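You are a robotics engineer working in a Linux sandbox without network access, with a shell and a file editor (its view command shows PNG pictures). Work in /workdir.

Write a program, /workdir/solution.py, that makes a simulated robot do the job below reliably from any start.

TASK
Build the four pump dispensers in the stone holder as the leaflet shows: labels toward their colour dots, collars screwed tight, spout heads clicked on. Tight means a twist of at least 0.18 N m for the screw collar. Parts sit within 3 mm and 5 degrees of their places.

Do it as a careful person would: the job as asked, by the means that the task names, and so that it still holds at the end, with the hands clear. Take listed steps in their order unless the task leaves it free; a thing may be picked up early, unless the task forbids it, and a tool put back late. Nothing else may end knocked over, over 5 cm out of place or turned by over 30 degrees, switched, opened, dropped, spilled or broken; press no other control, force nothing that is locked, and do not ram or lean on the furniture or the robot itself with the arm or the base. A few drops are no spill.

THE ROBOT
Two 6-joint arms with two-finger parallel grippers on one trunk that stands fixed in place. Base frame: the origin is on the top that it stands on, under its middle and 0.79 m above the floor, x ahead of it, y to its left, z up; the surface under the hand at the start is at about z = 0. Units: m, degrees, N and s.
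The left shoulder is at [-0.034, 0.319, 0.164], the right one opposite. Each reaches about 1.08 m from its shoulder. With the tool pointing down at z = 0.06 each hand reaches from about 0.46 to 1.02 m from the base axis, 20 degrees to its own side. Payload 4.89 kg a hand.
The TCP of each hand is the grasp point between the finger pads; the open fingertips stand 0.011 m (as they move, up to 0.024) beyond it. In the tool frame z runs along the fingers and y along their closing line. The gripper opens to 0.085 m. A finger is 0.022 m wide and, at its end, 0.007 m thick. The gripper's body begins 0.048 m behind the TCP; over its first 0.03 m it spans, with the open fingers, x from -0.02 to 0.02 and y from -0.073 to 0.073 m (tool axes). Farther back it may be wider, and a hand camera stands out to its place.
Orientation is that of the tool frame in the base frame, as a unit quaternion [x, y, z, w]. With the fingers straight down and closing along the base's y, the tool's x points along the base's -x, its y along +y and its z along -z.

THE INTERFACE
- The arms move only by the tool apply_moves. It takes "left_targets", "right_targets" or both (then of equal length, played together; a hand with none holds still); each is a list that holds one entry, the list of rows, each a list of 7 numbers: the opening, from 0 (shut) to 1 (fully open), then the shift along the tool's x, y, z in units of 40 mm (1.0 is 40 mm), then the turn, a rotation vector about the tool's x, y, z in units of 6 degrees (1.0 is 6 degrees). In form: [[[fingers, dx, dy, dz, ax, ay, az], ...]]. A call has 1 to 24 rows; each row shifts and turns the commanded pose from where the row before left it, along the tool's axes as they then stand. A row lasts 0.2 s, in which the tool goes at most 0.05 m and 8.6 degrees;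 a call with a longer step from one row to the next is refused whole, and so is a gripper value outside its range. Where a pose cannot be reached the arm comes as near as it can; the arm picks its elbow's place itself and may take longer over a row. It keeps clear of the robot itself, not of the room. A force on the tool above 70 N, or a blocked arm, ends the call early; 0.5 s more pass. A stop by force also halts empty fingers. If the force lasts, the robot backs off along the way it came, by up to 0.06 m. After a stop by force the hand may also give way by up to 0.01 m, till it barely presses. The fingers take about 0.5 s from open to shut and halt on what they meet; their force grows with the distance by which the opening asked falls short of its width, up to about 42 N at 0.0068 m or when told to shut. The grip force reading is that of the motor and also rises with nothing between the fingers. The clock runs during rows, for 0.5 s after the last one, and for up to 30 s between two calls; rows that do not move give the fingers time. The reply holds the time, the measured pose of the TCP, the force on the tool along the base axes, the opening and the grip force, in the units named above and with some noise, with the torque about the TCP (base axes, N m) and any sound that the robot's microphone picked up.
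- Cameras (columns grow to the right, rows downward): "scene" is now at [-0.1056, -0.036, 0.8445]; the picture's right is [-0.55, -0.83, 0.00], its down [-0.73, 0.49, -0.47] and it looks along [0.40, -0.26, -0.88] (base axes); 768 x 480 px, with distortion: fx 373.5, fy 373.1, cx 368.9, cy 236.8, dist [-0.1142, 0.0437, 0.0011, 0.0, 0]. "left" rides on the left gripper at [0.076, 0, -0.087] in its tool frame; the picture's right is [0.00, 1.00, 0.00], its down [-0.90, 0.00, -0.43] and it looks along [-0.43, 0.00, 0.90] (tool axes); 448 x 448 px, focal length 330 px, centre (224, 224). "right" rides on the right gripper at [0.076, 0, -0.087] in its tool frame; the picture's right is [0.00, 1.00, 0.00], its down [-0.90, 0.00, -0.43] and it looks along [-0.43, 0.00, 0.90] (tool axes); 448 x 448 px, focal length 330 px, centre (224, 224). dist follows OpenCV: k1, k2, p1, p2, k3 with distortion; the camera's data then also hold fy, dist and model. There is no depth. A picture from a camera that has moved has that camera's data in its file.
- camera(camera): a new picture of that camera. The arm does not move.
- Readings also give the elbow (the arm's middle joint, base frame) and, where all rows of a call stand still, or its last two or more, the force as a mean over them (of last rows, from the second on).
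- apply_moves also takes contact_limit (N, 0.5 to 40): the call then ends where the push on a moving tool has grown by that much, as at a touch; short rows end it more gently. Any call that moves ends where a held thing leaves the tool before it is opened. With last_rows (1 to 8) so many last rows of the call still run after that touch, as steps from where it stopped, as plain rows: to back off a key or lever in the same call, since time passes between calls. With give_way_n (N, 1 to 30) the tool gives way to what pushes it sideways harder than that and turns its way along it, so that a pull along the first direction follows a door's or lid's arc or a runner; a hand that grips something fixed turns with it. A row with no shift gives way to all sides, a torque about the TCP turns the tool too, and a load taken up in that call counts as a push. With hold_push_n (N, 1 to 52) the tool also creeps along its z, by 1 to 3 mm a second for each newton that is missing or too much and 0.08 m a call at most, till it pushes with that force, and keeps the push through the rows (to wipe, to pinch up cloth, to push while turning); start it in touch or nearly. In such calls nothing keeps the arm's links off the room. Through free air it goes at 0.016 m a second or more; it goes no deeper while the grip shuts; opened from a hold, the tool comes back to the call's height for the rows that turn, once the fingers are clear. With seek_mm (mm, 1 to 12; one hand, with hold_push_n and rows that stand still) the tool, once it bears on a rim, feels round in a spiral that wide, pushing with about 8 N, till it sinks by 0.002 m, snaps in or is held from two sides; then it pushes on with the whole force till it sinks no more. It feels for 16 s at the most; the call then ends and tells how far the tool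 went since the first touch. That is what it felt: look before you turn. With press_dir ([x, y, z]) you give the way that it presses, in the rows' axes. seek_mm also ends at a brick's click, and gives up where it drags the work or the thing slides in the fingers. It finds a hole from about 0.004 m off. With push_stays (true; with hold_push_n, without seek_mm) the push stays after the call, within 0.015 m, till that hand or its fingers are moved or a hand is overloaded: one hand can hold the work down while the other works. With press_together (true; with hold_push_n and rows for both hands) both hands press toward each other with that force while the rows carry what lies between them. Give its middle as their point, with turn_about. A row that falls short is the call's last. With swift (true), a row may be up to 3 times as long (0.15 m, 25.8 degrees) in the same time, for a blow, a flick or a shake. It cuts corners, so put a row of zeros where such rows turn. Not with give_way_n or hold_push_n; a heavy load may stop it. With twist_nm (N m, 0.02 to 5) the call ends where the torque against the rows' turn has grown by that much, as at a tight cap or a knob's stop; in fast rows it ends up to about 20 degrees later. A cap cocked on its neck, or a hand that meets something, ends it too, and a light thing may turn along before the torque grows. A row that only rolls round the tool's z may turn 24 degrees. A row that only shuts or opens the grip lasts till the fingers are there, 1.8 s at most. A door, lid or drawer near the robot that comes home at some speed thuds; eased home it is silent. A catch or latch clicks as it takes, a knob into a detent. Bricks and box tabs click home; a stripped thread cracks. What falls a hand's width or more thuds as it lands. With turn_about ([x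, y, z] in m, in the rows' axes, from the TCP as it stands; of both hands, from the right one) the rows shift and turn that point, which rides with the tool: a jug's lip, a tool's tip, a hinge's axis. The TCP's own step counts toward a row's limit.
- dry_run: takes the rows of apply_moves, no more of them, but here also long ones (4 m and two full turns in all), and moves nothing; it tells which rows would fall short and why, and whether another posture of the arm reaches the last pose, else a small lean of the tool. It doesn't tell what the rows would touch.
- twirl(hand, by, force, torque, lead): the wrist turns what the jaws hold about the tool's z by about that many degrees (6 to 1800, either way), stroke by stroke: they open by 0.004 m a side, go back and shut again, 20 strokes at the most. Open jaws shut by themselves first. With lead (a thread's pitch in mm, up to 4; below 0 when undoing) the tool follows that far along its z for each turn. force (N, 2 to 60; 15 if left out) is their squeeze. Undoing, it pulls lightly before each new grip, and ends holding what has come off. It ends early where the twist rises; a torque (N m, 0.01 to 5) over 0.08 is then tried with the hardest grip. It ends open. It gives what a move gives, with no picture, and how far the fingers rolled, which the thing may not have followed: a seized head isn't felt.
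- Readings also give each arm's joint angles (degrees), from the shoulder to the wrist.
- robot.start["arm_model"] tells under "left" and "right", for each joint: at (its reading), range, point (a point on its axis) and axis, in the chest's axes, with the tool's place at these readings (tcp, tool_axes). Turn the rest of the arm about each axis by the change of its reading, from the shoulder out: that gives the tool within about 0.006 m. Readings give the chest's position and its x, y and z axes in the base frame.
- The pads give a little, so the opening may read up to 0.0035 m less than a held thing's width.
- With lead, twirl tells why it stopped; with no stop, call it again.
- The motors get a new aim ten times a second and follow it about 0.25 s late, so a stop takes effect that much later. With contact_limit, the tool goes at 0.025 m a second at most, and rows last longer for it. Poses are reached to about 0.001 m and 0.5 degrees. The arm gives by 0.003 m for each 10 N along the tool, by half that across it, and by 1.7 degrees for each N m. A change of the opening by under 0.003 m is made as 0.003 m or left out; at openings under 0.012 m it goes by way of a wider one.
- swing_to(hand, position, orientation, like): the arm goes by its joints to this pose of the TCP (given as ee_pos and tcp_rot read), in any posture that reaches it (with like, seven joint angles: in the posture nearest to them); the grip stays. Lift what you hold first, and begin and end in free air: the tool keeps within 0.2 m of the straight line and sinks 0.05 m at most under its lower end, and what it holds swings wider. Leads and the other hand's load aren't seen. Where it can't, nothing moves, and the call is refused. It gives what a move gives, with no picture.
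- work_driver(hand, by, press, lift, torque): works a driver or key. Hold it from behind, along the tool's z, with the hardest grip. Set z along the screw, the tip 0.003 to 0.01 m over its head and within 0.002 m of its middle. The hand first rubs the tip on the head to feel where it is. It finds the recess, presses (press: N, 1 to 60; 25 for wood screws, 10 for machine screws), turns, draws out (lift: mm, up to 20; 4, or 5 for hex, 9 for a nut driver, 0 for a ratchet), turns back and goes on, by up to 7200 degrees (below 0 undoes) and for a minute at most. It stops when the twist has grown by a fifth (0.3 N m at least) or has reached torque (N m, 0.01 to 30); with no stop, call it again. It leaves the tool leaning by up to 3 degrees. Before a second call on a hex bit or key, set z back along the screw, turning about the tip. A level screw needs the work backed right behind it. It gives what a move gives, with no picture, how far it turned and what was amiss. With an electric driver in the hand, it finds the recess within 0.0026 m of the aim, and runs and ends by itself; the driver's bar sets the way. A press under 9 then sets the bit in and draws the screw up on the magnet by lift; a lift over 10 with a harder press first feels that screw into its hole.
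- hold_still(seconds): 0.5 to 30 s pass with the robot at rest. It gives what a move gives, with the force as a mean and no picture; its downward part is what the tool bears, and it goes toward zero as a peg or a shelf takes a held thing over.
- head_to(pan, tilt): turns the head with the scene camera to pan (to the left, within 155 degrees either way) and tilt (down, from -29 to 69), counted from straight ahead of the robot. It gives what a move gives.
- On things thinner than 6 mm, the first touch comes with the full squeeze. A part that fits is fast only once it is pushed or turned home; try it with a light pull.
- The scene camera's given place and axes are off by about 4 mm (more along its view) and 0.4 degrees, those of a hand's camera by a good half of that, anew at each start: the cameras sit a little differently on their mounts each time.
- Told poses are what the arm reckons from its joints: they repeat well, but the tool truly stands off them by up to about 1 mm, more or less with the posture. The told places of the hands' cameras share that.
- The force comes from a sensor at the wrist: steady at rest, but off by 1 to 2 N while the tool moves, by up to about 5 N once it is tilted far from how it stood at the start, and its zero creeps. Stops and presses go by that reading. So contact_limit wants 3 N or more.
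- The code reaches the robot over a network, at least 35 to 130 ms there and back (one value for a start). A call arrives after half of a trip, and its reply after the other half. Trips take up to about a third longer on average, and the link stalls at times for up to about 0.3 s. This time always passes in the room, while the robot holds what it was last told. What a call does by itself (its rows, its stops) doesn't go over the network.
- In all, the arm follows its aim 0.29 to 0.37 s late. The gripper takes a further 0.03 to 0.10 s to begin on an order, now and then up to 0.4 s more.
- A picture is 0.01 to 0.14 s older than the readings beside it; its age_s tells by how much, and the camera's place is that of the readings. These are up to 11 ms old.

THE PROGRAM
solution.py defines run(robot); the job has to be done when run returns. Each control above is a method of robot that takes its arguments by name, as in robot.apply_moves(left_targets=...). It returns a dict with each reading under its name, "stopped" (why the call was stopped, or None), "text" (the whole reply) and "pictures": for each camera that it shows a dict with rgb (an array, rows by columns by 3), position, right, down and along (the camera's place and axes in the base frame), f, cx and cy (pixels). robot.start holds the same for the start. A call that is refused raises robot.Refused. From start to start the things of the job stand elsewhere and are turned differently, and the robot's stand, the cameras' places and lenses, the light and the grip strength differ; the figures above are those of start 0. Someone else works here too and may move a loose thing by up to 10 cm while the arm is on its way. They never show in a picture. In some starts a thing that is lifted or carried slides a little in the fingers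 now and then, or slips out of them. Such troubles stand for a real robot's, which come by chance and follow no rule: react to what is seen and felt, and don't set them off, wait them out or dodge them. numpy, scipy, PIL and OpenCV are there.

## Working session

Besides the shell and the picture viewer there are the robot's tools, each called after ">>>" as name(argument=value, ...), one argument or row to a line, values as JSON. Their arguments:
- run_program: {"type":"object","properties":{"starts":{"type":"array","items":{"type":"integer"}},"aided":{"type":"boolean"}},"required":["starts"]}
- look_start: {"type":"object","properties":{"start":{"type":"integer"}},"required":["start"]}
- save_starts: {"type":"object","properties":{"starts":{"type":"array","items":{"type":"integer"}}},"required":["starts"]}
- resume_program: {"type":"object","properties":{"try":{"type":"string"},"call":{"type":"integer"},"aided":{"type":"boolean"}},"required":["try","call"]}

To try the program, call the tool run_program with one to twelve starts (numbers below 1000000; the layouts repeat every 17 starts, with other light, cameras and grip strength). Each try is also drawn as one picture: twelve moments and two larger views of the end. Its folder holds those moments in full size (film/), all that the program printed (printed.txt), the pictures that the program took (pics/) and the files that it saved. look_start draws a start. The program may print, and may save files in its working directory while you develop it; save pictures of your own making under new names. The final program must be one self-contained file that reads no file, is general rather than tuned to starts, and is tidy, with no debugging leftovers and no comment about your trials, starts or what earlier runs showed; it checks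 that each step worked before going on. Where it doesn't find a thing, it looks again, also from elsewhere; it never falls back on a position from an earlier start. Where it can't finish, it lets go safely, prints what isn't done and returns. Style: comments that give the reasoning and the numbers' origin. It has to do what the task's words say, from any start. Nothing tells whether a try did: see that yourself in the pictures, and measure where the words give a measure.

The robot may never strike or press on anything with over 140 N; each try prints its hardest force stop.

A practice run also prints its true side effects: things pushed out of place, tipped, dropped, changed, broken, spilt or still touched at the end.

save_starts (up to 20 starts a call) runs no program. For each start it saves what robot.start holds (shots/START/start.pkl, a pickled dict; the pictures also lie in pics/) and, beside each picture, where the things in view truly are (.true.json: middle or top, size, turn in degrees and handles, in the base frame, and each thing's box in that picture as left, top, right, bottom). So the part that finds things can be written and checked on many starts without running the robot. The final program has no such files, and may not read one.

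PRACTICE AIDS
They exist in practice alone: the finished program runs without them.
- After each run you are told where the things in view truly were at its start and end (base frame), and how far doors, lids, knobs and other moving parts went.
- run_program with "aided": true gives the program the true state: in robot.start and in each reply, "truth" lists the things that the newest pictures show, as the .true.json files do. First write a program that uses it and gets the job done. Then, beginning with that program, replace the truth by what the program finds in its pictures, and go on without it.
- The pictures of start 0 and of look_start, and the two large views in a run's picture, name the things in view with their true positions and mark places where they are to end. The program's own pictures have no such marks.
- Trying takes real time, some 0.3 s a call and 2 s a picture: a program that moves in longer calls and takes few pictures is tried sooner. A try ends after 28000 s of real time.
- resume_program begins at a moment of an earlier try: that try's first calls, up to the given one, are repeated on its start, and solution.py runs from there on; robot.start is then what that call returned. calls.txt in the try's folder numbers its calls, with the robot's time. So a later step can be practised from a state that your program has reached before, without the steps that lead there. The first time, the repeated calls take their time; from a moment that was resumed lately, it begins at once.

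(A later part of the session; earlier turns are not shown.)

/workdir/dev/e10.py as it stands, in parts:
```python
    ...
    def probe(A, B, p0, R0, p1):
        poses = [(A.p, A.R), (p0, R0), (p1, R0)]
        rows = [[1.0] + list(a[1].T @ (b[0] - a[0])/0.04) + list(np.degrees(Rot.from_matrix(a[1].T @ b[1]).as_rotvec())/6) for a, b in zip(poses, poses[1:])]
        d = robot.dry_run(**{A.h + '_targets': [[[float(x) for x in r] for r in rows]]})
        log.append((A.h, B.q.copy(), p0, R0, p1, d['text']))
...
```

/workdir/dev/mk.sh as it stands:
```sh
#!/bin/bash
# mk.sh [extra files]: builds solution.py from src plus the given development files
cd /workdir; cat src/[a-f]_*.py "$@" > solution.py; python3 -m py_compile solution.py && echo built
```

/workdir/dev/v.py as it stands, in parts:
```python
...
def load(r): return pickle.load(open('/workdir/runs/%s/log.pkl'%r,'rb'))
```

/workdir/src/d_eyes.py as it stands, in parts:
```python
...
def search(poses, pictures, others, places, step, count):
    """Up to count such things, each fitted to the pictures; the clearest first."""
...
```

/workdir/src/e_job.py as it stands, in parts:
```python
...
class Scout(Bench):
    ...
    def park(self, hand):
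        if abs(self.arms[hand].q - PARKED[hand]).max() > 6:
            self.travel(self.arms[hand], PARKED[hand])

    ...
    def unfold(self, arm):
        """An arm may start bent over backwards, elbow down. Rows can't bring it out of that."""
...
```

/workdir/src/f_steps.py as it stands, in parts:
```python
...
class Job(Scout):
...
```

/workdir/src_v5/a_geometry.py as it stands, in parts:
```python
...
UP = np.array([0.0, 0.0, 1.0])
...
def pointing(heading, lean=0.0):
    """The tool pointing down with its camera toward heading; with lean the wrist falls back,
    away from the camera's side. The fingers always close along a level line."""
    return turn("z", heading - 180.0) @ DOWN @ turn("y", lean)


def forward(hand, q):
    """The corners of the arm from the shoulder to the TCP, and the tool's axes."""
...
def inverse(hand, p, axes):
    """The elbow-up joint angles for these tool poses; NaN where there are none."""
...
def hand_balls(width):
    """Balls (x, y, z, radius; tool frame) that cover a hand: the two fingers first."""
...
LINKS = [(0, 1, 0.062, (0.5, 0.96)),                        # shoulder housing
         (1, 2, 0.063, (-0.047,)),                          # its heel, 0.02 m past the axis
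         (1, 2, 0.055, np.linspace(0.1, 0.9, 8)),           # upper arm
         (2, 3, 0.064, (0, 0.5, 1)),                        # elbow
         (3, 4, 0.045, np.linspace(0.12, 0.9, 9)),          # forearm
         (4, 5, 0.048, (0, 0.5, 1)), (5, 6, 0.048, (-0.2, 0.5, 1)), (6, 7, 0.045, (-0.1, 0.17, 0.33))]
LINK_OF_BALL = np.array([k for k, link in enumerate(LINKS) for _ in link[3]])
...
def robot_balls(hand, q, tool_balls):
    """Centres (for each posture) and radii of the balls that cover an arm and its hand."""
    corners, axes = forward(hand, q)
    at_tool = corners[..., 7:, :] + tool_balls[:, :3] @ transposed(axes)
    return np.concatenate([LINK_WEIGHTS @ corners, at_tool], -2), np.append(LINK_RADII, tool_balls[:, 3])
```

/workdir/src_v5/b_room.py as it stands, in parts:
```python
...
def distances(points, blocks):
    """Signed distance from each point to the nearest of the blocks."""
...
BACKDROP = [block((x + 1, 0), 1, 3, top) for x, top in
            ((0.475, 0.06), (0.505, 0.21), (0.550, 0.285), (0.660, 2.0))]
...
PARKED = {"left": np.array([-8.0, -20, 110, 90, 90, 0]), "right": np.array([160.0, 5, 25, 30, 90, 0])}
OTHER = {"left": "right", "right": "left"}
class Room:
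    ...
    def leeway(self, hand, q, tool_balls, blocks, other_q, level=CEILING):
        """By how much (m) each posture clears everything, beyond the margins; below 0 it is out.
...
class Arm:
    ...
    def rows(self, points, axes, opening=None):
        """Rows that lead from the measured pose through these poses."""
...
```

```bash
cd /workdir; ls runs/030_start19/film; python3 -c "
import pickle,glob
for f in sorted(glob.glob('shots/*/start.pkl'))[:30]:
    s=pickle.load(open(f,'rb')); print(f.split('/')[1],[round(x,3) for x in s['pictures']['scene']['position']],s.get('head pan, tilt'))
"
```

```text
00_0s.png
01_61s.png
02_99s.png
03_127s.png
04_166s.png
05_210s.png
06_285s.png
07_355s.png
08_440s.png
09_545s.png
10_932s.png
11_1121s.png
0 [np.float64(-0.106), np.float64(-0.036), np.float64(0.844)] [-33.5, 61.7]
1 [np.float64(-0.117), np.float64(-0.036), np.float64(0.837)] [-39.7, 68.8]
10 [np.float64(-0.099), np.float64(-0.006), np.float64(0.841)] [-5.6, 64.9]
11 [np.float64(-0.116), np.float64(-0.038), np.float64(0.838)] [-41.3, 67.5]
12 [np.float64(-0.1), np.float64(-0.019), np.float64(0.842)] [-17.6, 63.9]
13 [np.float64(-0.102), np.float64(-0.03), np.float64(0.844)] [-27.1, 62.0]
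14 [np.float64(-0.101), np.float64(-0.028), np.float64(0.844)] [-25.7, 61.9]
15 [np.float64(-0.102), np.float64(-0.038), np.float64(0.849)] [-33.0, 58.0]
16 [np.float64(-0.101), np.float64(-0.023), np.float64(0.843)] [-21.3, 63.0]
17 [np.float64(-0.111), np.float64(-0.031), np.float64(0.838)] [-32.1, 67.5]
18 [np.float64(-0.1), np.float64(-0.021), np.float64(0.843)] [-19.3, 62.7]
19 [np.float64(-0.104), np.float64(-0.035), np.float64(0.845)] [-32.5, 61.2]
2 [np.float64(-0.1), np.float64(-0.024), np.float64(0.844)] [-22.3, 62.5]
20 [np.float64(-0.097), np.float64(-0.005), np.float64(0.842)] [-4.5, 63.8]
21 [np.float64(-0.099), np.float64(-0.026), np.float64(0.846)] [-22.6, 60.7]
3 [np.float64(-0.101), np.float64(-0.024), np.float64(0.843)] [-22.0, 63.5]
34 [np.float64(-0.102), np.float64(-0.03), np.float64(0.844)] [-27.1, 62.2]
38 [np.float64(-0.102), np.float64(-0.03), np.float64(0.844)] [-27.6, 61.9]
4 [np.float64(-0.104), np.float64(-0.033), np.float64(0.845)] [-30.0, 61.7]
5 [np.float64(-0.097), np.float64(-0.009), np.float64(0.843)] [-8.6, 63.2]
51 [np.float64(-0.104), np.float64(-0.039), np.float64(0.847)] [-34.5, 59.3]
6 [np.float64(-0.105), np.float64(-0.034), np.float64(0.844)] [-32.0, 62.1]
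68 [np.float64(-0.105), np.float64(-0.028), np.float64(0.841)] [-26.5, 64.6]
7 [np.float64(-0.1), np.float64(-0.027), np.float64(0.845)] [-24.4, 61.1]
8 [np.float64(-0.101), np.float64(-0.021), np.float64(0.842)] [-20.0, 63.9]
85 [np.float64(-0.107), np.float64(-0.026), np.float64(0.839)] [-26.0, 67.0]
9 [np.float64(-0.096), np.float64(-0.018), np.float64(0.845)] [-15.5, 61.0]
```

View /workdir/runs/030_start19/film.png

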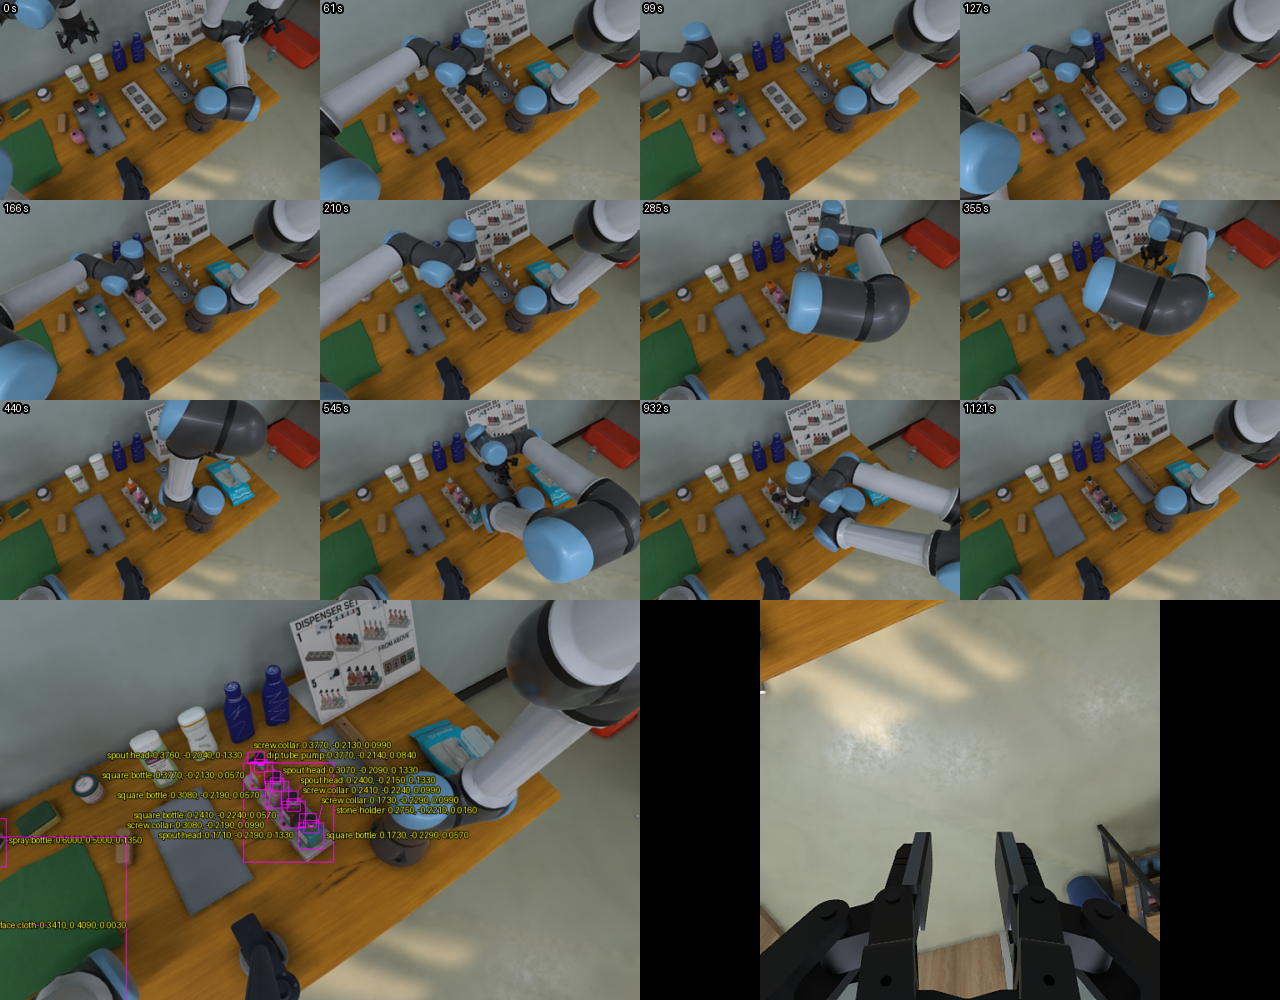

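```bash
cd /workdir; cat > dev/x_probe.py <<'EOF'

import pickle as _pk
def _probe(j):
    j.park("left"); j.unfold(j.arms["right"]); j.park("right"); j.park("left")
    rng = np.random.default_rng(int(abs(j.robot.start['pictures']['scene']['position'][0]) * 1e6)); out = []; balls = hand_balls(0.046)
    for hand in ('left', 'right'):
        arm = j.arms[hand]; n = 40000
        p = rng.uniform([0.1, -0.68, 0.02], [0.45, 0.15, 0.2], (n, 3)); axes = pointing(rng.uniform(0, 360, n), rng.choice([0, 0, 0, 15, 25, 35, 45, -15, -25, 50, -40], n))
        q = inverse(hand, p, axes); lee = j.room.leeway(hand, q, balls, [], PARKED[OTHER[hand]], -1)
        ok = np.flatnonzero((lee > 0) & (lee < 0.015)); c, r = robot_balls(hand, q[ok], balls)
        back = (distances(c, BACKDROP) - r).min(-1); ok = ok[back > 0.02]; count = 0
        for i in ok:
            top = inverse(hand, p[i] + 0.12 * UP, axes[i])
            col = inverse(hand, p[i] + np.linspace(0.12, 0, 5)[:, None] * UP, axes[i])
            if j.room.leeway(hand, col, balls, [], PARKED[OTHER[hand]], -1).min() < 0 or j.room.leeway(hand, top, balls, [], PARKED[OTHER[hand]]) < 0: continue
            path = j.room.path(hand, arm.q, top, balls, [], PARKED[OTHER[hand]])
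            if path is None: continue
            k = 20 // (len(path) - 1); way = np.concatenate([np.linspace(a, b, k + 1)[1:] for a, b in zip(path, path[1:])] + [col[1:]])
            corners, ax = forward(hand, way)
            try: text = j.robot.dry_run(**{hand + '_targets': [arm.rows(corners[:, 7], ax, 0.046)]})['text']
            except j.robot.Refused as e: text = 'REFUSED ' + str(e)
            out.append((hand, way, text)); count += 1
            if count < 3 or 'short' in text and 'no row' not in text: print(hand, count, text[:300])
            if count == 350: break
    _pk.dump((j.robot.start['pictures']['scene']['position'], out), open('probe.pkl', 'wb'))
Job.build = _probe
EOF
dev/mk.sh dev/x_probe.py
```

```text
built
```

>>> run_program(
  starts=[1,10],
  aided=true,
)

```text
start 1: the program ran to its end; ended at 272 s after 706 calls; force stops 0; side effects: none; picture: runs/031_start1/film.png
truly, at the start (base frame, m): stone holder middle [0.297, -0.257, 0.016], turned 177.0 degrees; square bottle middle [0.42, -0.021, 0.053], turned -90.0 degrees; square bottle middle [0.281, 0.054, 0.053], turned -43.0 degrees; square bottle middle [0.42, 0.057, 0.053], turned -90.0 degrees; square bottle middle [0.343, -0.021, 0.053], turned -90.0 degrees; dip tube pump middle [0.404, -0.493, 0.06], turned -90.0 degrees; spout head middle [0.185, 0.105, 0.01], turned -17.0 degrees; screw collar middle [0.259, -0.431, 0.015], turned -123.0 degrees; spout head middle [0.221, -0.16, 0.01], turned 101.0 degrees; screw collar middle [0.405, -0.583, 0.009], turned 162.0 degrees; spout head middle [0.2, 0.034, 0.016], turned -86.0 degrees; screw collar middle [0.404, -0.435, 0.015], turned -90.0 degrees; spout head middle [0.223, -0.109, 0.01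], turned -43.0 degrees; flip lid middle [0.535, 0.002, 0.179], turned to -0.0 degrees (shut 0.0, open 150.0); bottle cap middle [0.561, -0.124, 0.15], turned -87.0 degrees; lotion bottle middle [0.535, 0.002, 0.087], turned -90.0 degrees
truly, at the end (base frame, m): stone holder middle [0.297, -0.257, 0.016], turned 177.0 degrees; square bottle middle [0.42, -0.021, 0.053], turned -90.0 degrees; square bottle middle [0.281, 0.054, 0.053], turned -43.0 degrees; square bottle middle [0.42, 0.057, 0.053], turned -90.0 degrees; square bottle middle [0.343, -0.021, 0.053], turned -90.0 degrees; dip tube pump middle [0.206, -0.493, 0.06], turned -90.0 degrees; dip tube pump middle [0.272, -0.493, 0.06], turned -90.0 degrees; dip tube pump middle [0.338, -0.493, 0.06], turned -90.0 degrees; dip tube pump middle [0.404, -0.493, 0.06], turned -90.0 degrees; screw collar middle [0.198, -0.44, 0.015], turned -5.0 degrees; spout head middle [0.185, 0.105, 0.01], turned -17.0 degrees; screw collar middle [0.259, -0.431, 0.015], turned -123.0 degrees; spout head middle [0.221, -0.16, 0.01], turned 101.0 degrees; screw collar middle [0.405, -0.583, 0.009], turned 162.0 degrees; spout head middle [0.2, 0.034, 0.016], turned -86.0 degrees; screw collar middle [0.404, -0.435, 0.015], turned -90.0 degrees
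truly, parts that move: flip lid turns from 0 (shut) to 150 (open) degrees: -0 at the start, -0 to -0 on the way, -0 at the end
l short: row 23, 24 (row 23: the arm would meet the robot's body; short by 0.026 m and 0.0 degrees; no clear posture reaches the last pose from here; it does with the tool turned by [5.0, 12.0, -8.0] degrees about the base axes)
right 142 right hand would fall short: row 24 (row 24: the arm would meet the other arm; short by 0.009 m and 0.0 degrees; no clear posture reaches the last pose from here; it does with the tool turned by [9.0, -3.0, 11.0] degrees about the base axes)
right 145 right hand would fall short: row 22, 23, 24 (row 22: the arm would meet the robot's body; short by 0.013 m and 0.0 degrees; another posture of the arm reaches the last pose)
right 155 right hand would fall short: row 22 (row 22: the arm would meet the robot's body; short by 0.005 m and 0.0 degrees; no clear posture reaches the last pose from here; it does with the tool turned by [-5.0, 13.0, 6.0] degrees about the base axes)
right 158 right hand would fall short: row 24 (row 24: the arm would meet the robot's body; short by 0.013 m and 0.0 degrees; no clear posture reaches the last pose from here; it does with the tool turned by [-8.0, 12.0, 0.0] degrees about the base axes)
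right 161 right hand would fall short: row 21, 22 (row 21: the arm would meet the robot's body; short by 0.023 m and 0.0 degrees; another posture of the arm reaches the last pose)
right 182 right hand would fall short: row 24 (row 24: the arm would meet the robot's body; short by 0.025 m and 0.0 degrees; no clear posture reaches the last pose from here; it does with the tool turned by [-7.0, 7.0, 11.0] degrees about the base axes)
right 186 right hand would fall short: row 22, 23, 24 (row 22: the arm would meet the robot's body; short by 0.019 m and 0.0 degrees; another posture of the arm reaches the last pose)
right 267 right hand would fall short: row 23, 24 (row 23: the arm would meet the robot's body; short by 0.024 m and 0.0 degrees; another posture of the arm reaches the last pose)
right 320 right hand would fall short: row 23, 24 (row 23: the arm would meet the robot's body; short by 0.019 m and 0.0 degrees; another posture of the arm reaches the last pose)
Not done: no bottle in place 1; no pump in place 1; no collar in place 1; no head in place 1; no bottle in place 2; no pump in place 2; no collar in place 2; no head in place 2; no bottle in place 3; no pump in place 3; no collar in place 3; no head in place 3; no bottle in place 4; no pump in place 4; no collar in place 4; no head in place 4.

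start 10: the program did not end by itself; ended at 31 s after 3 calls; force stops 0; side effects: none; picture: runs/031_start10/film.png
truly, at the start (base frame, m): stone holder middle [0.254, -0.209, 0.016], turned 179.0 degrees; square bottle middle [0.42, 0.079, 0.053], turned -90.0 degrees; square bottle middle [0.24, 0.145, 0.053], turned -178.0 degrees; square bottle middle [0.379, 0.165, 0.053], turned -50.0 degrees; square bottle middle [0.343, 0.079, 0.053], turned -90.0 degrees; dip tube pump middle [0.338, -0.393, 0.06], turned -90.0 degrees; dip tube pump middle [0.404, -0.393, 0.06], turned -90.0 degrees; spout head middle [0.265, 0.222, 0.01], turned 153.0 degrees; screw collar middle [0.272, -0.335, 0.015], turned -90.0 degrees; spout head middle [0.188, -0.005, 0.01], turned -171.0 degrees; spout head middle [0.183, 0.209, 0.01], turned 79.0 degrees; screw collar middle [0.404, -0.335, 0.015], turned -90.0 degrees; spout head middle [0.219, -0.059, 0.01], turned -103.0 degrees; bottle cap middle [0.559, -0.143, 0.185], turned -88.0 degrees; bottle cap middle [0.561, -0.024, 0.15], turned -87.0 degrees; flip lid middle [0.535, 0.102, 0.179], turned to -0.0 degrees (shut 0.0, open 150.0)
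truly, at the end (base frame, m): stone holder middle [0.254, -0.209, 0.016], turned 179.0 degrees; square bottle middle [0.42, 0.079, 0.053], turned -90.0 degrees; square bottle middle [0.24, 0.145, 0.053], turned -178.0 degrees; square bottle middle [0.379, 0.165, 0.053], turned -50.0 degrees; square bottle middle [0.343, 0.079, 0.053], turned -90.0 degrees; dip tube pump middle [0.206, -0.393, 0.06], turned -90.0 degrees; dip tube pump middle [0.272, -0.393, 0.06], turned -90.0 degrees; dip tube pump middle [0.338, -0.393, 0.06], turned -90.0 degrees; dip tube pump middle [0.404, -0.393, 0.06], turned -90.0 degrees; screw collar middle [0.206, -0.335, 0.015], turned -90.0 degrees; spout head middle [0.265, 0.222, 0.01], turned 153.0 degrees; screw collar middle [0.272, -0.335, 0.015], turned -90.0 degrees; spout head middle [0.188, -0.005, 0.01], turned -171.0 degrees; screw collar middle [0.316, -0.483, 0.009], turned -27.0 degrees; spout head middle [0.183, 0.209, 0.01], turned 79.0 degrees; screw collar middle [0.404, -0.335, 0.015], turned -90.0 degrees
truly, parts that move: flip lid turns from 0 (shut) to 150 (open) degrees: -0 at the start, -0 to -0 on the way, -0 at the end
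```

```bash
cd /workdir; cat runs/031_start10/printed.txt | tail; cat runs/031_start10/calls.txt; ls runs/031_start10; free -m; cat /sys/fs/cgroup/memory.max 2>/dev/null; dmesg 2>/dev/null | tail -3; cat /sys/fs/cgroup/memory.events 2>/dev/null
```

```text
1 21.2 s apply_moves
2 27.2 s apply_moves
3 31.2 s apply_moves
calls.txt
film
film.png
pics
printed.txt
solution.py
               total        used        free      shared  buff/cache   available
Mem:            3984         306        3688          13         210        3678
Swap:              0           0           0
```

```bash
cd /workdir; export OMP_NUM_THREADS=1 OPENBLAS_NUM_THREADS=1; cat > tmp/t_probe.py <<'EOF'
import sys,re; sys.path.insert(0,'/workdir/dev')
from pj import *
cam,out=pickle.load(open('runs/031_start1/probe.pkl','rb')); room=Room(np.array(cam)); balls=hand_balls(0.046)
rows=[]
for hand,way,text in out:
    m=re.search(r'\(row (\d+): ([^;)]*)',text); n=int(m[1])-1 if m else len(way)
    c,r=robot_balls(hand,way,balls); link=np.append(LINK_OF_BALL,np.full(len(balls),len(LINKS)))
    oc,orr=robot_balls(OTHER[hand],PARKED[OTHER[hand]],hand_balls(0.085))
    D={'mast':distances(c,room.fixed[5:])-r,'foot':distances(c,room.fixed[4:5])-r,'obase':distances(c,room.bases[OTHER[hand]])-r,
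       'own':np.where(link>4,distances(c,room.bases[hand])-r,1),
       'other':(np.linalg.norm(c[:,:,None]-oc,axis=-1)-r[:,None]-orr).min(-1),
       'self':np.where(link>4,(np.linalg.norm(c[:,:,None]-c[:,None,link<3],axis=-1)-r[:,None]-r[link<3]).min(-1),1)}
    rows.append((hand,n,m and m[2],D,c,r,way))
    if m: print(hand,n,m[2][14:],' '.join('%s %.0f(%d)'%(k,d[n].min()*1e3,d[n].argmin()) for k,d in D.items() if d[n].min()<0.04),way[n].round(0),c[n,min(D.values(),key=lambda d:d[n].min())[n].argmin()].round(3))
for k in rows[0][3]:
    for hand in OTHER:
        a=np.array([D[k][:n].min() for h,n,_,D,*_ in rows if h==hand and n>0])*1e3; print(k,hand,'passed with',np.percentile(a,[0,2,10,30]).round(0))
pickle.dump(rows,open('tmp/probe_rows.pkl','wb'))
EOF
python3 tmp/t_probe.py
```

```text
left 23 meet the robot's body mast 15(11) obase 7(45) [ 65.  52.  65. 129.  68. -60.] [ 0.18 -0.4   0.08]
left 23 meet the robot's body mast 29(11) obase -6(38) [  66.   44.   67.   96.   70. -129.] [ 0.14 -0.35  0.1 ]
left 22 meet the other arm obase -31(34) [ 69.  31.  98. 176.  72. 164.] [ 0.11 -0.38  0.2 ]
left 23 meet the robot's body own 9(23) self 28(26) [ 10. -42. 159. 102.  47.  68.] [0.12 0.4  0.3 ]
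left 22 meet the other arm obase -7(39) [ 64.  35.  84. 149.  62. -40.] [ 0.14 -0.4   0.18]
left 23 meet the robot's body mast 28(11) obase 6(38) [  63.   54.   54.   78.   62. -140.] [ 0.17 -0.36  0.08]
left 21 meet the other arm mast 27(11) obase -17(34) other 39(34) [63. 57. 36. 90. 40. 86.] [ 0.13 -0.46  0.21]
right 23 meet the robot's body self 25(48) [ 14. -50. 149. 100.  90.  96.] [ 0.14 -0.26  0.2 ]
right 23 meet the robot's body own 10(23) self 24(26) [  37.  -42.  159.  117.   90. -135.] [ 0.11 -0.38  0.3 ]
right 23 meet the robot's body self 30(38) [ -22.  -49.  144.   84.   68. -118.] [ 0.22 -0.27  0.2 ]
right 22 meet the robot's body self 29(46) [  -3.  -32.  145.   83.   62. -141.] [ 0.17 -0.24  0.18]
right 22 meet the robot's body own 10(38) [-51. -10. 154. 112. 131. -48.] [ 0.15 -0.51  0.08]
right 23 meet the other arm mast 34(26) foot 38(26) other 26(29) [ 69.  32. 107. 139. 140. -91.] [0.12 0.18 0.25]
right 21 meet the robot's body mast 12(11) self 26(38) [ -34.  -39.  144.   87.   73. -140.] [-0.09 -0.16  0.5 ]
right 21 meet the robot's body mast 22(13) own 8(34) self 40(38) [-75. -41. 139.  78. 119. -53.] [ 0.1  -0.51  0.18]
right 23 meet the robot's body self 29(45) [ 16. -51. 148.  97.  90.  73.] [ 0.14 -0.27  0.17]
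right 20 meet the robot's body own 12(23) self 22(26) [  4.  16. 160. 214.  80. -12.] [ 0.21 -0.4   0.18]
right 23 meet the robot's body self 28(48) [  0. -43. 142.  60.  56.  35.] [ 0.1  -0.22  0.24]
right 21 meet the robot's body self 24(41) [-127.  -33.  137.   73.   74.   24.] [ 0.15 -0.6   0.16]
right 22 meet the robot's body self 29(48) [-130.  -21.  146.   83.   60.   29.] [ 0.13 -0.62  0.15]
right 22 meet the robot's body self 29(41) [-129.  -24.  137.   72.   71.   21.] [ 0.17 -0.61  0.15]
mast left passed with [ 3.  4.  6. 10.]
mast right passed with [ 2.  3.  5. 11.]
foot left passed with [ 3.  7. 15. 60.]
foot right passed with [-3.  5. 18. 99.]
obase left passed with [-27.   3.   8.  40.]
obase right passed with [ 60. 117. 203. 348.]
own left passed with [  4.  16. 138. 252.]
own right passed with [ 4.  5.  8. 15.]
other left passed with [ 27.  54.  86. 115.]
other right passed with [ 25.  31.  86. 233.]
self left passed with [ 22.  35. 139. 247.]
self right passed with [22. 23. 27. 35.]
```

```bash
cd /workdir; ls; wc -l src/*; cat dev/mk.sh; ls runs | tail -8
```

```text
__pycache__
dev
pics
runs
shots
solution.py
src
src_v1
src_v2
src_v3
src_v4
src_v5
start0
tmp
   156 src/a_geometry.py
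   239 src/b_room.py
   204 src/c_things.py
   466 src/d_eyes.py
   459 src/e_job.py
   463 src/f_steps.py
  1987 total
#!/bin/bash
# mk.sh [extra files]: builds solution.py from src plus the given development files
cd /workdir; cat src/[a-f]_*.py "$@" > solution.py; python3 -m py_compile solution.py && echo built
027_start10
028_start10
029_start1
029_start15
030_start17
030_start19
031_start1
031_start10
```

```bash
cd /workdir; cat src/a_geometry.py src/b_room.py
```

```text
import copy
import functools

import numpy as np
import cv2
from scipy.ndimage import maximum_filter, minimum_filter
from scipy.optimize import linear_sum_assignment
from scipy.spatial.transform import Rotation

UP = np.array([0.0, 0.0, 1.0])


class Trouble(Exception):
    """A step did not work out as it should."""


class Missing(Trouble):
    """A part is no longer where it was thought to be."""

    def __init__(self, thing, text):
        super().__init__(text)
        self.thing = thing


def turn(axis, degrees):
    """Rotation matrices about "x", "y" or "z", one for each of the angles."""
    i, j = {"x": (1, 2), "y": (2, 0), "z": (0, 1)}[axis]
    angle = np.radians(degrees)
    m = np.zeros(np.shape(angle) + (3, 3))
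    m[..., 3 - i - j, 3 - i - j] = 1
    m[..., i, i] = m[..., j, j] = np.cos(angle)
    m[..., j, i] = np.sin(angle)
    m[..., i, j] = -m[..., j, i]
    return m


def wrap(degrees, period=360):
    return (degrees + period / 2) % period - period / 2


def bearing(v):
    return np.degrees(np.arctan2(v[..., 1], v[..., 0]))


def unit(v):
    return v / np.maximum(np.linalg.norm(v, axis=-1, keepdims=True), 1e-12)


def transposed(m):
    return np.swapaxes(m, -1, -2)


def apply(m, v):
    return (m @ np.asarray(v, float)[..., None])[..., 0]


def grid(*axes):
    """All combinations of the given values, as one flat array for each axis."""
    return [a.ravel() for a in np.meshgrid(*axes, indexing="ij")]


# ---------------------------------------------------------------------------------------------
# The arms. Lengths and joint ranges are those of robot.start["arm_model"]. The left arm is the
# mirror image of the right one. Joints: base, shoulder, elbow and three of the wrist (degrees).
# ---------------------------------------------------------------------------------------------
SHOULDER = np.array([0.06, -0.42, 0.164])   # where the right arm's first two axes cross
UPPER_ARM, FOREARM, WRIST, TOOL = 0.425, 0.392, 0.100, 0.242
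UPPER_SIDE, FORE_SIDE, WRIST_SIDE = 0.138, 0.007, 0.134   # offsets from the arm's plane
# The joint ranges, less a few degrees. The elbow and the second wrist joint also stay off their
# straight positions, where small steps of the tool would ask for large ones of the joints.
JOINT_MIN = np.array([-166, -92, 12, -60, 25, -171])
JOINT_MAX = np.array([166, 108, 160, 268, 155, 171])
DOWN = np.diag([-1.0, 1.0, -1.0])
MIRROR = {"right": np.eye(3), "left": np.diag([1.0, -1.0, 1.0])}


def pointing(heading, lean=0.0):
    """The tool pointing down with its camera toward heading; with lean the wrist falls back,
    away from the camera's side. The fingers always close along a level line."""
    return turn("z", heading - 180.0) @ DOWN @ turn("y", lean)


def forward(hand, q):
    """The corners of the arm from the shoulder to the TCP, and the tool's axes."""
    q = np.asarray(q, float)
    side = np.array([0.0, 1.0, 0.0])
    pitch = turn("y", q[..., 1] + q[..., 2] - q[..., 3])
    axes = pitch @ turn("x", 90 - q[..., 4]) @ DOWN @ turn("z", q[..., 5])
    elbow = UPPER_ARM * turn("y", q[..., 1])[..., 2]
    wrist = elbow + FOREARM * turn("y", q[..., 1] + q[..., 2])[..., 2]
    centre = wrist + WRIST_SIDE * side + WRIST * pitch[..., 0]
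    corners = np.stack([0 * elbow, 0 * elbow + UPPER_SIDE * side, elbow + UPPER_SIDE * side,
                        elbow + FORE_SIDE * side, wrist + FORE_SIDE * side,
                        wrist + WRIST_SIDE * side, centre, centre + TOOL * axes[..., 2]], -2)
    base, m = turn("z", q[..., 0]), MIRROR[hand]
    return (corners @ transposed(base) + SHOULDER) @ m, m @ base @ axes @ m


def inverse(hand, p, axes):
    """The elbow-up joint angles for these tool poses; NaN where there are none."""
    m = MIRROR[hand]
    p, axes = np.asarray(p, float) @ m, m @ axes @ m
    centre = p - TOOL * axes[..., 2] - SHOULDER
    with np.errstate(invalid="ignore", divide="ignore"):
        q0 = bearing(centre) - np.degrees(np.arcsin(WRIST_SIDE / np.hypot(centre[..., 0], centre[..., 1])))
        back = turn("z", -q0)
        centre, axes = apply(back, centre), back @ axes
        roll = np.degrees(np.arcsin(axes[..., 1, 2]))
        pitch = np.degrees(np.arctan2(-axes[..., 0, 2], -axes[..., 2, 2]))
        q5 = bearing((transposed(turn("y", pitch) @ turn("x", roll) @ DOWN) @ axes)[..., 0])
        wrist = centre - WRIST * turn("y", pitch)[..., 0]
        bend = np.arccos((wrist[..., 0] ** 2 + wrist[..., 2] ** 2 - UPPER_ARM ** 2 - FOREARM ** 2)
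                         / (2 * UPPER_ARM * FOREARM))
    q1 = np.degrees(np.arctan2(wrist[..., 0], wrist[..., 2])
                    - np.arctan2(FOREARM * np.sin(bend), UPPER_ARM + FOREARM * np.cos(bend)))
    q2 = np.degrees(bend)
    return np.stack([wrap(q0), q1, q2, wrap(q1 + q2 - pitch - 104) + 104, 90 - roll, q5], -1)


def fingertip(width):
    """How far the fingertips stand beyond the TCP: they swing on 60 mm links, from the given
    0.011 m when open to 0.024 m when nearly shut."""
    return np.sqrt(0.060 ** 2 - (width / 2 - 0.005) ** 2) - 0.0358


def hand_balls(width):
    """Balls (x, y, z, radius; tool frame) that cover a hand: the two fingers first."""
    tip, half = fingertip(width), width / 2
    finger = [(x, half + 0.004, tip - 0.004, 0.004) for x in (-0.007, 0, 0.007)]
    finger += [(x, half + 0.006, tip - 0.015, 0.006) for x in (-0.005, 0.005)]
    finger += [(0, half + 0.010, tip - 0.030, 0.011), (0, half + 0.016, tip - 0.048, 0.017)]
    knuckle = [(0, 0.042 + half / 3, -0.066, 0.020), (0, 0.022, -0.070, 0.022)]
    mirrored = lambda balls: balls + [(x, -y, z, r) for x, y, z, r in balls]
    body = [(0, 0, -0.100, 0.040), (0, 0, -0.135, 0.040), (-0.040, 0, -0.095, 0.026),
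            (0.050, 0, -0.110, 0.015), (0.082, 0, -0.100, 0.024)]   # the last: bracket and camera
    return np.array(mirrored(finger) + mirrored(knuckle) + body)


FINGER_BALLS = 14
# Balls along the links: from corner, to corner, radius, places between the two corners.
LINKS = [(0, 1, 0.062, (0.5, 0.96)),                        # shoulder housing
         (1, 2, 0.063, (-0.047,)),                          # its heel, 0.02 m past the axis
         (1, 2, 0.055, np.linspace(0.1, 0.9, 8)),           # upper arm
         (2, 3, 0.064, (0, 0.5, 1)),                        # elbow
         (3, 4, 0.045, np.linspace(0.12, 0.9, 9)),          # forearm
         (4, 5, 0.048, (0, 0.5, 1)), (5, 6, 0.048, (-0.2, 0.5, 1)), (6, 7, 0.045, (-0.1, 0.17, 0.33))]
LINK_OF_BALL = np.array([k for k, link in enumerate(LINKS) for _ in link[3]])
LINK_RADII = np.array([LINKS[k][2] for k in LINK_OF_BALL])
LINK_WEIGHTS = np.array([(1 - t) * np.eye(8)[a] + t * np.eye(8)[b] for a, b, _, ts in LINKS for t in ts])


def robot_balls(hand, q, tool_balls):
    """Centres (for each posture) and radii of the balls that cover an arm and its hand."""
    corners, axes = forward(hand, q)
    at_tool = corners[..., 7:, :] + tool_balls[:, :3] @ transposed(axes)
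    return np.concatenate([LINK_WEIGHTS @ corners, at_tool], -2), np.append(LINK_RADII, tool_balls[:, 3])


# ---------------------------------------------------------------------------------------------
# The room, as far as the arms must keep off it, and paths through it.
# ---------------------------------------------------------------------------------------------
def block(middle, half_x, half_y, top, yaw=0.0, corner=0.0, bottom=-1.0):
    """An upright prism with rounded corners."""
    return (middle[0], middle[1], np.cos(np.radians(yaw)), np.sin(np.radians(yaw)),
            half_x, half_y, corner, bottom, top)


def post(middle, radius, top, bottom=-1.0):
    return block(middle, radius, radius, top, corner=radius, bottom=bottom)


def distances(points, blocks):
    """Signed distance from each point to the nearest of the blocks."""
    if not len(blocks):
        return np.ones(points.shape[:-1])
    x, y, c, s, half_x, half_y, corner, bottom, top = np.array(blocks, np.float32).T[..., None]
    outside = lambda a, b: (np.sqrt(np.maximum(a, 0) ** 2 + np.maximum(b, 0) ** 2)
                            + np.minimum(np.maximum(a, b), 0))
    nearest = []
    # In batches that fit the processor's cache.
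    for px, py, z in np.array_split(points.reshape(-1, 3).T.astype(np.float32, "C"), points.size * len(blocks) // 60000 + 1, 1):
        dx, dy = px - x, py - y
        a, b = abs(c * dx + s * dy) - half_x + corner, abs(c * dy - s * dx) - half_y + corner
        nearest.append(outside(outside(a, b) - corner, np.maximum(bottom - z, z - top)).min(0))
    return np.concatenate(nearest).reshape(points.shape[:-1])


def gaps(centres, radii, other_centres, other_radii):
    """The narrowest gap between two sets of balls."""
    squares = ((centres ** 2).sum(-1)[..., None] + (other_centres ** 2).sum(-1)[..., None, :]
               - 2 * centres @ transposed(other_centres))
    return (np.sqrt(np.maximum(squares, 0)) - radii[:, None] - other_radii).min((-1, -2))


# The far side of the bench holds the leaflet, which leans back from x = 0.47 m, and other
# people's bottles, up to 0.27 m high; the wall comes at 0.69 m. All of it is taken as one stair.
BACKDROP = [block((x + 1, 0), 1, 3, top) for x, top in
            ((0.475, 0.06), (0.505, 0.21), (0.550, 0.285), (0.660, 2.0))]
RIM = 0.016       # clears the rim of a tray
CLUTTER = 0.055   # trays, the rack, a brush, a pack of wipes: only fingers go lower than this
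CEILING = 0.115   # no loose part is higher, wherever somebody may have put it since we looked
# Out of the other arm's way: the left arm over its own side, the right one upright and turned back.
PARKED = {"left": np.array([-8.0, -20, 110, 90, 90, 0]), "right": np.array([160.0, 5, 25, 30, 90, 0])}
OTHER = {"left": "right", "right": "left"}


class Room:
    def __init__(self, scene_camera):
        # The robot refuses to come nearer than about 0.1 m to the axis of a base.
        self.bases = {hand: [post(SHOULDER @ m, 0.100, 0.12), post(SHOULDER @ m, 0.088, 0.245)]
                      for hand, m in MIRROR.items()}
        self.fixed = BACKDROP + [post((0, 0), 0.055, 0.17)]
        for t in np.linspace(0, 1, 6):   # the mast, up to the scene camera
            p = (1 - t) * np.array([-0.02, 0, 0.22]) + t * scene_camera
            self.fixed.append(post(p, 0.05 + 0.02 * t, p[2] + 0.08, p[2] - 0.08))
        self.random = np.random.default_rng(0)

    def leeway(self, hand, q, tool_balls, blocks, other_q, level=CEILING):
        """By how much (m) each posture clears everything, beyond the margins; below 0 it is out.
        All stays above the level; in close work, under the ceiling, the fingers may go lower."""
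        shape, q, close = np.shape(q)[:-1], np.reshape(q, (-1, 6)), level < CEILING
        with np.errstate(invalid="ignore"):
            valid = np.all((q >= JOINT_MIN) & (q <= JOINT_MAX), -1)
        result, q = np.full(len(q), -1.0), q[valid]
        centres, radii = robot_balls(hand, q, tool_balls)
        link = np.append(LINK_OF_BALL, np.full(len(tool_balls), len(LINKS)))
        finger = np.isin(np.arange(len(link)), len(LINK_OF_BALL) + np.arange(FINGER_BALLS))
        shoulder, upper, fore, wrist, tool = link < 2, link < 3, link == 4, link > 4, link == len(LINKS)
        margin = np.where(shoulder, 0.003, np.where(finger, 0.0015, 0.006) if close else 0.012)
        reaching = finger & close
        floor = np.where(shoulder | reaching, -1, level)
        other = robot_balls(OTHER[hand], other_q, hand_balls(0.085))
        # With the wrist over the base's own offset circle, the base would have to whip round.
        corners = forward(hand, q)[0]
        off_axis = np.linalg.norm((corners[:, 6] - corners[:, 0])[:, :2], axis=-1)
        result[valid] = np.min([
            (distances(centres, blocks) - radii - margin).min(-1),
            (distances(centres[:, ~reaching], self.fixed + self.bases[OTHER[hand]]) - radii[~reaching] - 0.003).min(-1),
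            (distances(centres[:, wrist], self.bases[hand]) - radii[wrist] - 0.003).min(-1),
            (centres[..., 2] - radii - floor).min(-1),
            gaps(centres, radii, *other) - 0.025,
            gaps(centres[:, wrist], radii[wrist], centres[:, upper], radii[upper]) - 0.022,
            gaps(centres[:, tool], radii[tool], centres[:, fore], radii[fore]) - 0.010,
            off_axis - 0.160], 0)
        return result.reshape(shape)

    def path(self, hand, start, goal, tool_balls, blocks, other_q):
        """Postures from start to goal with clear joint-linear moves between them, or None."""
        leeway = lambda q: self.leeway(hand, q, tool_balls, blocks, other_q)
        # An arm that stands a little too near something may still leave.
        allowed = max(min(leeway(start), 0) - 0.002, -0.05)
        length = lambda a, b: np.abs((b - a) * [0.8, 0.8, 0.5, 0.3, 0.3, 0.1]).sum(-1)

        def clear(a, b):
            way = np.linspace(a, b, int(length(a, b) / 1.2) + 2)   # steps of about 0.02 m
            need = allowed * np.clip(1 - length(start, way) / 15, 0, 1) - 0.002
            return all((leeway(way[part]) >= need[part]).all() for part in (np.s_[::5], np.s_[:]))

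        if clear(start, goal):
            return [start, goal]
        # The shoulder housing turns with the base: what stands in its way bars every path.
        housing = robot_balls(hand, np.linspace(start, goal, 60), tool_balls)[0][:, LINK_OF_BALL.searchsorted(1) - 1]
        if (distances(housing, blocks) < LINK_RADII[0]).any():
            return None
        # Try random stops on the way, the least roundabout first, and stops with the arm drawn in.
        vias = start + self.random.uniform(-0.1, 1.1, (300, 1)) * (goal - start)
        change = self.random.normal(0, 1, (300, 3)) * [12, 25, 35] * self.random.uniform(0.2, 1, (300, 1))
        vias[:, :3] += change
        vias[:, 3] += change[:, 1] + change[:, 2]   # keeps the tool's lean
        vias[:, 5] = start[5] + self.random.uniform(0, 1, 300) * (goal[5] - start[5])
        vias = vias[leeway(vias) > 0.005]
        vias = list(vias[np.argsort(length(start, vias) + length(vias, goal))])
        drawn_in = [np.array([q[0], -24, 54, 30, 90, 0]) for q in (start, goal)]
        from_start, to_goal = [], []
        for batch in (vias[:12], drawn_in, vias[12:60]):
            pairs = []
            for via in batch:
                first, last = clear(start, via), clear(via, goal)
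                if first and last:
                    return [start, via, goal]
                pairs += [(via, b) for b in to_goal if first] + [(a, via) for a in from_start if last]
                from_start += [via] * first
                to_goal += [via] * last
            pairs.sort(key=lambda w: length(start, w[0]) + length(*w) + length(w[1], goal))
            for a, b in pairs[:40]:
                if clear(a, b):
                    return [start, a, b, goal]
        return None


class Arm:
    """One arm: its readings and its simple moves."""
    FULL = 0.085   # the gripper's widest opening

    def __init__(self, robot, hand):
        self.robot, self.hand = robot, hand
        self.opening = self.FULL   # as last asked
        self.load = None           # the thing in the fingers, in the tool's frame
        self.read(robot.start)

    def read(self, reply):
        reading = lambda name: np.array(reply[f"{self.hand}_{name}"], float)
        self.p, self.axes = reading("ee_pos"), Rotation.from_quat(reading("tcp_rot")).as_matrix()
        self.q = np.delete(reading("joint angles"), 2)   # the third of the seven is a dummy
        self.width, self.force, self.torque = float(reading("gripper_width")), reading("wrist_force"), reading("moment")
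        self.reply = reply
        return reply

    def rows(self, points, axes, opening=None):
        """Rows that lead from the measured pose through these poses."""
        points, axes = np.vstack([self.p, points]), np.concatenate([[self.axes], axes])
        back = transposed(axes[:-1])
        shifts = apply(back, np.diff(points, axis=0)) / 0.04
        turns = Rotation.from_matrix(back @ axes[1:]).as_rotvec(degrees=True) / 6
        fingers = np.full(len(shifts), (self.opening if opening is None else opening) / self.FULL)
        return np.column_stack([fingers, shifts, turns]).tolist()

    def still(self, count=1, opening=None):
        return [[(self.opening if opening is None else opening) / self.FULL] + [0.0] * 6] * count

    def play(self, rows, **options):
        self.opening = rows[-1][0] * self.FULL
        return self.read(self.robot.apply_moves(**{f"{self.hand}_targets": [rows]}, **options))

    def grip(self, opening):
        self.play(self.still(1, opening))
        return self.width

    def stopped(self):
        """Whether the last move was cut short; if the load has left the fingers, says so instead."""
        stop = bool(self.reply["stopped"])
        # Fingers that have begun to close may yet have it by a thinner part; a pump's stem is 8 mm.
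        if self.load and self.width < GRIP[self.load.kind][0] - 0.003 and self.grip(0) < 0.004:
            lost, self.load = self.load.carried_by(self.p, self.axes), None
            raise Missing(lost, f"a {lost.kind} slipped out of the fingers")
        return stop

    def rows_to(self, p, axes, step, opening=None):
        swing = Rotation.from_matrix(self.axes.T @ axes).as_rotvec()
        count = int(max(np.linalg.norm(p - self.p) / step, np.degrees(np.linalg.norm(swing)) / 7.5)) + 1
        t = np.arange(1, count + 1)[:, None] / count
        return self.rows(self.p + t * (p - self.p), self.axes @ Rotation.from_rotvec(t * swing).as_matrix(), opening)

    def move(self, rows):
        """Plays rows through free air, where nothing should stop them."""
        self.play(rows)
        if self.stopped():
            raise Trouble(f"the {self.hand} arm was stopped: {self.reply['stopped']}")

    def line(self, p, axes=None, step=0.035, opening=None):
        """Goes straight to a pose; the last row lets the arm, which lags, come to rest."""
        rows = self.rows_to(p, self.axes if axes is None else axes, step, opening) + self.still(1, opening)
        for i in range(0, len(rows), 24):
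            self.move(rows[i:i + 24])

    def feel(self, p, axes, force, opening=None):
        """Goes slowly toward a pose; tells whether it met this force on the way."""
        step = max(0.005, np.linalg.norm(p - self.p) / 22)
        self.play(self.rows_to(p, axes, step, opening) + self.still(1, opening), contact_limit=force)
        return self.stopped()

    def approach(self, p, axes, opening=None):
        """Goes down among things to a pose, ready to stop at a touch, and takes out what error is left."""
        if self.feel(p, axes, 8, opening):
            raise Trouble(f"the {self.hand} hand met something on its way down")
        if np.linalg.norm(self.p - p) > 0.003:
            raise Trouble(f"the {self.hand} arm does not get where it should")
        if np.linalg.norm(self.p - p) > 0.0004:
            self.line(p, axes)

    def seek(self, force):
        """Bearing on a rim, feels round for the hole and pushes down into it."""
        self.play(self.still(2), hold_push_n=force, seek_mm=3, press_dir=(-UP @ self.axes).tolist())
        self.stopped()

    def follow(self, path, opening=None):
        """Follows joint-linear moves by rows of at most 0.04 m and 7.5 degrees."""
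        way = np.concatenate([np.linspace(a, b, 100) for a, b in zip(path, path[1:])])
        corners, axes = forward(self.hand, way)
        shift = np.linalg.norm(np.diff(corners[:, 7], axis=0), axis=-1)
        swing = np.degrees(Rotation.from_matrix(transposed(axes[:-1]) @ axes[1:]).magnitude())
        done = np.append(0, np.cumsum(np.maximum(shift / 0.04, swing / 7.5) + 1e-6))
        marks = np.append(np.linspace(0, done[-1], int(done[-1]) + 2)[1:], done[-1])   # the last twice: to rest
        corners, axes = forward(self.hand, np.column_stack([np.interp(marks, done, q) for q in way.T]))
        for i in range(0, len(marks), 24):
            self.move(self.rows(corners[i:i + 24, 7], axes[i:i + 24], opening))

    def twirl(self, **options):
        self.read(self.robot.twirl(hand=self.hand, **options))
        self.opening = self.width

    def swing(self, q):
        corners, axes = forward(self.hand, q)
        self.read(self.robot.swing_to(hand=self.hand, position=corners[7].tolist(), like=np.insert(q, 2, 0).tolist(),
                                      orientation=Rotation.from_matrix(axes).as_quat().tolist()))
```

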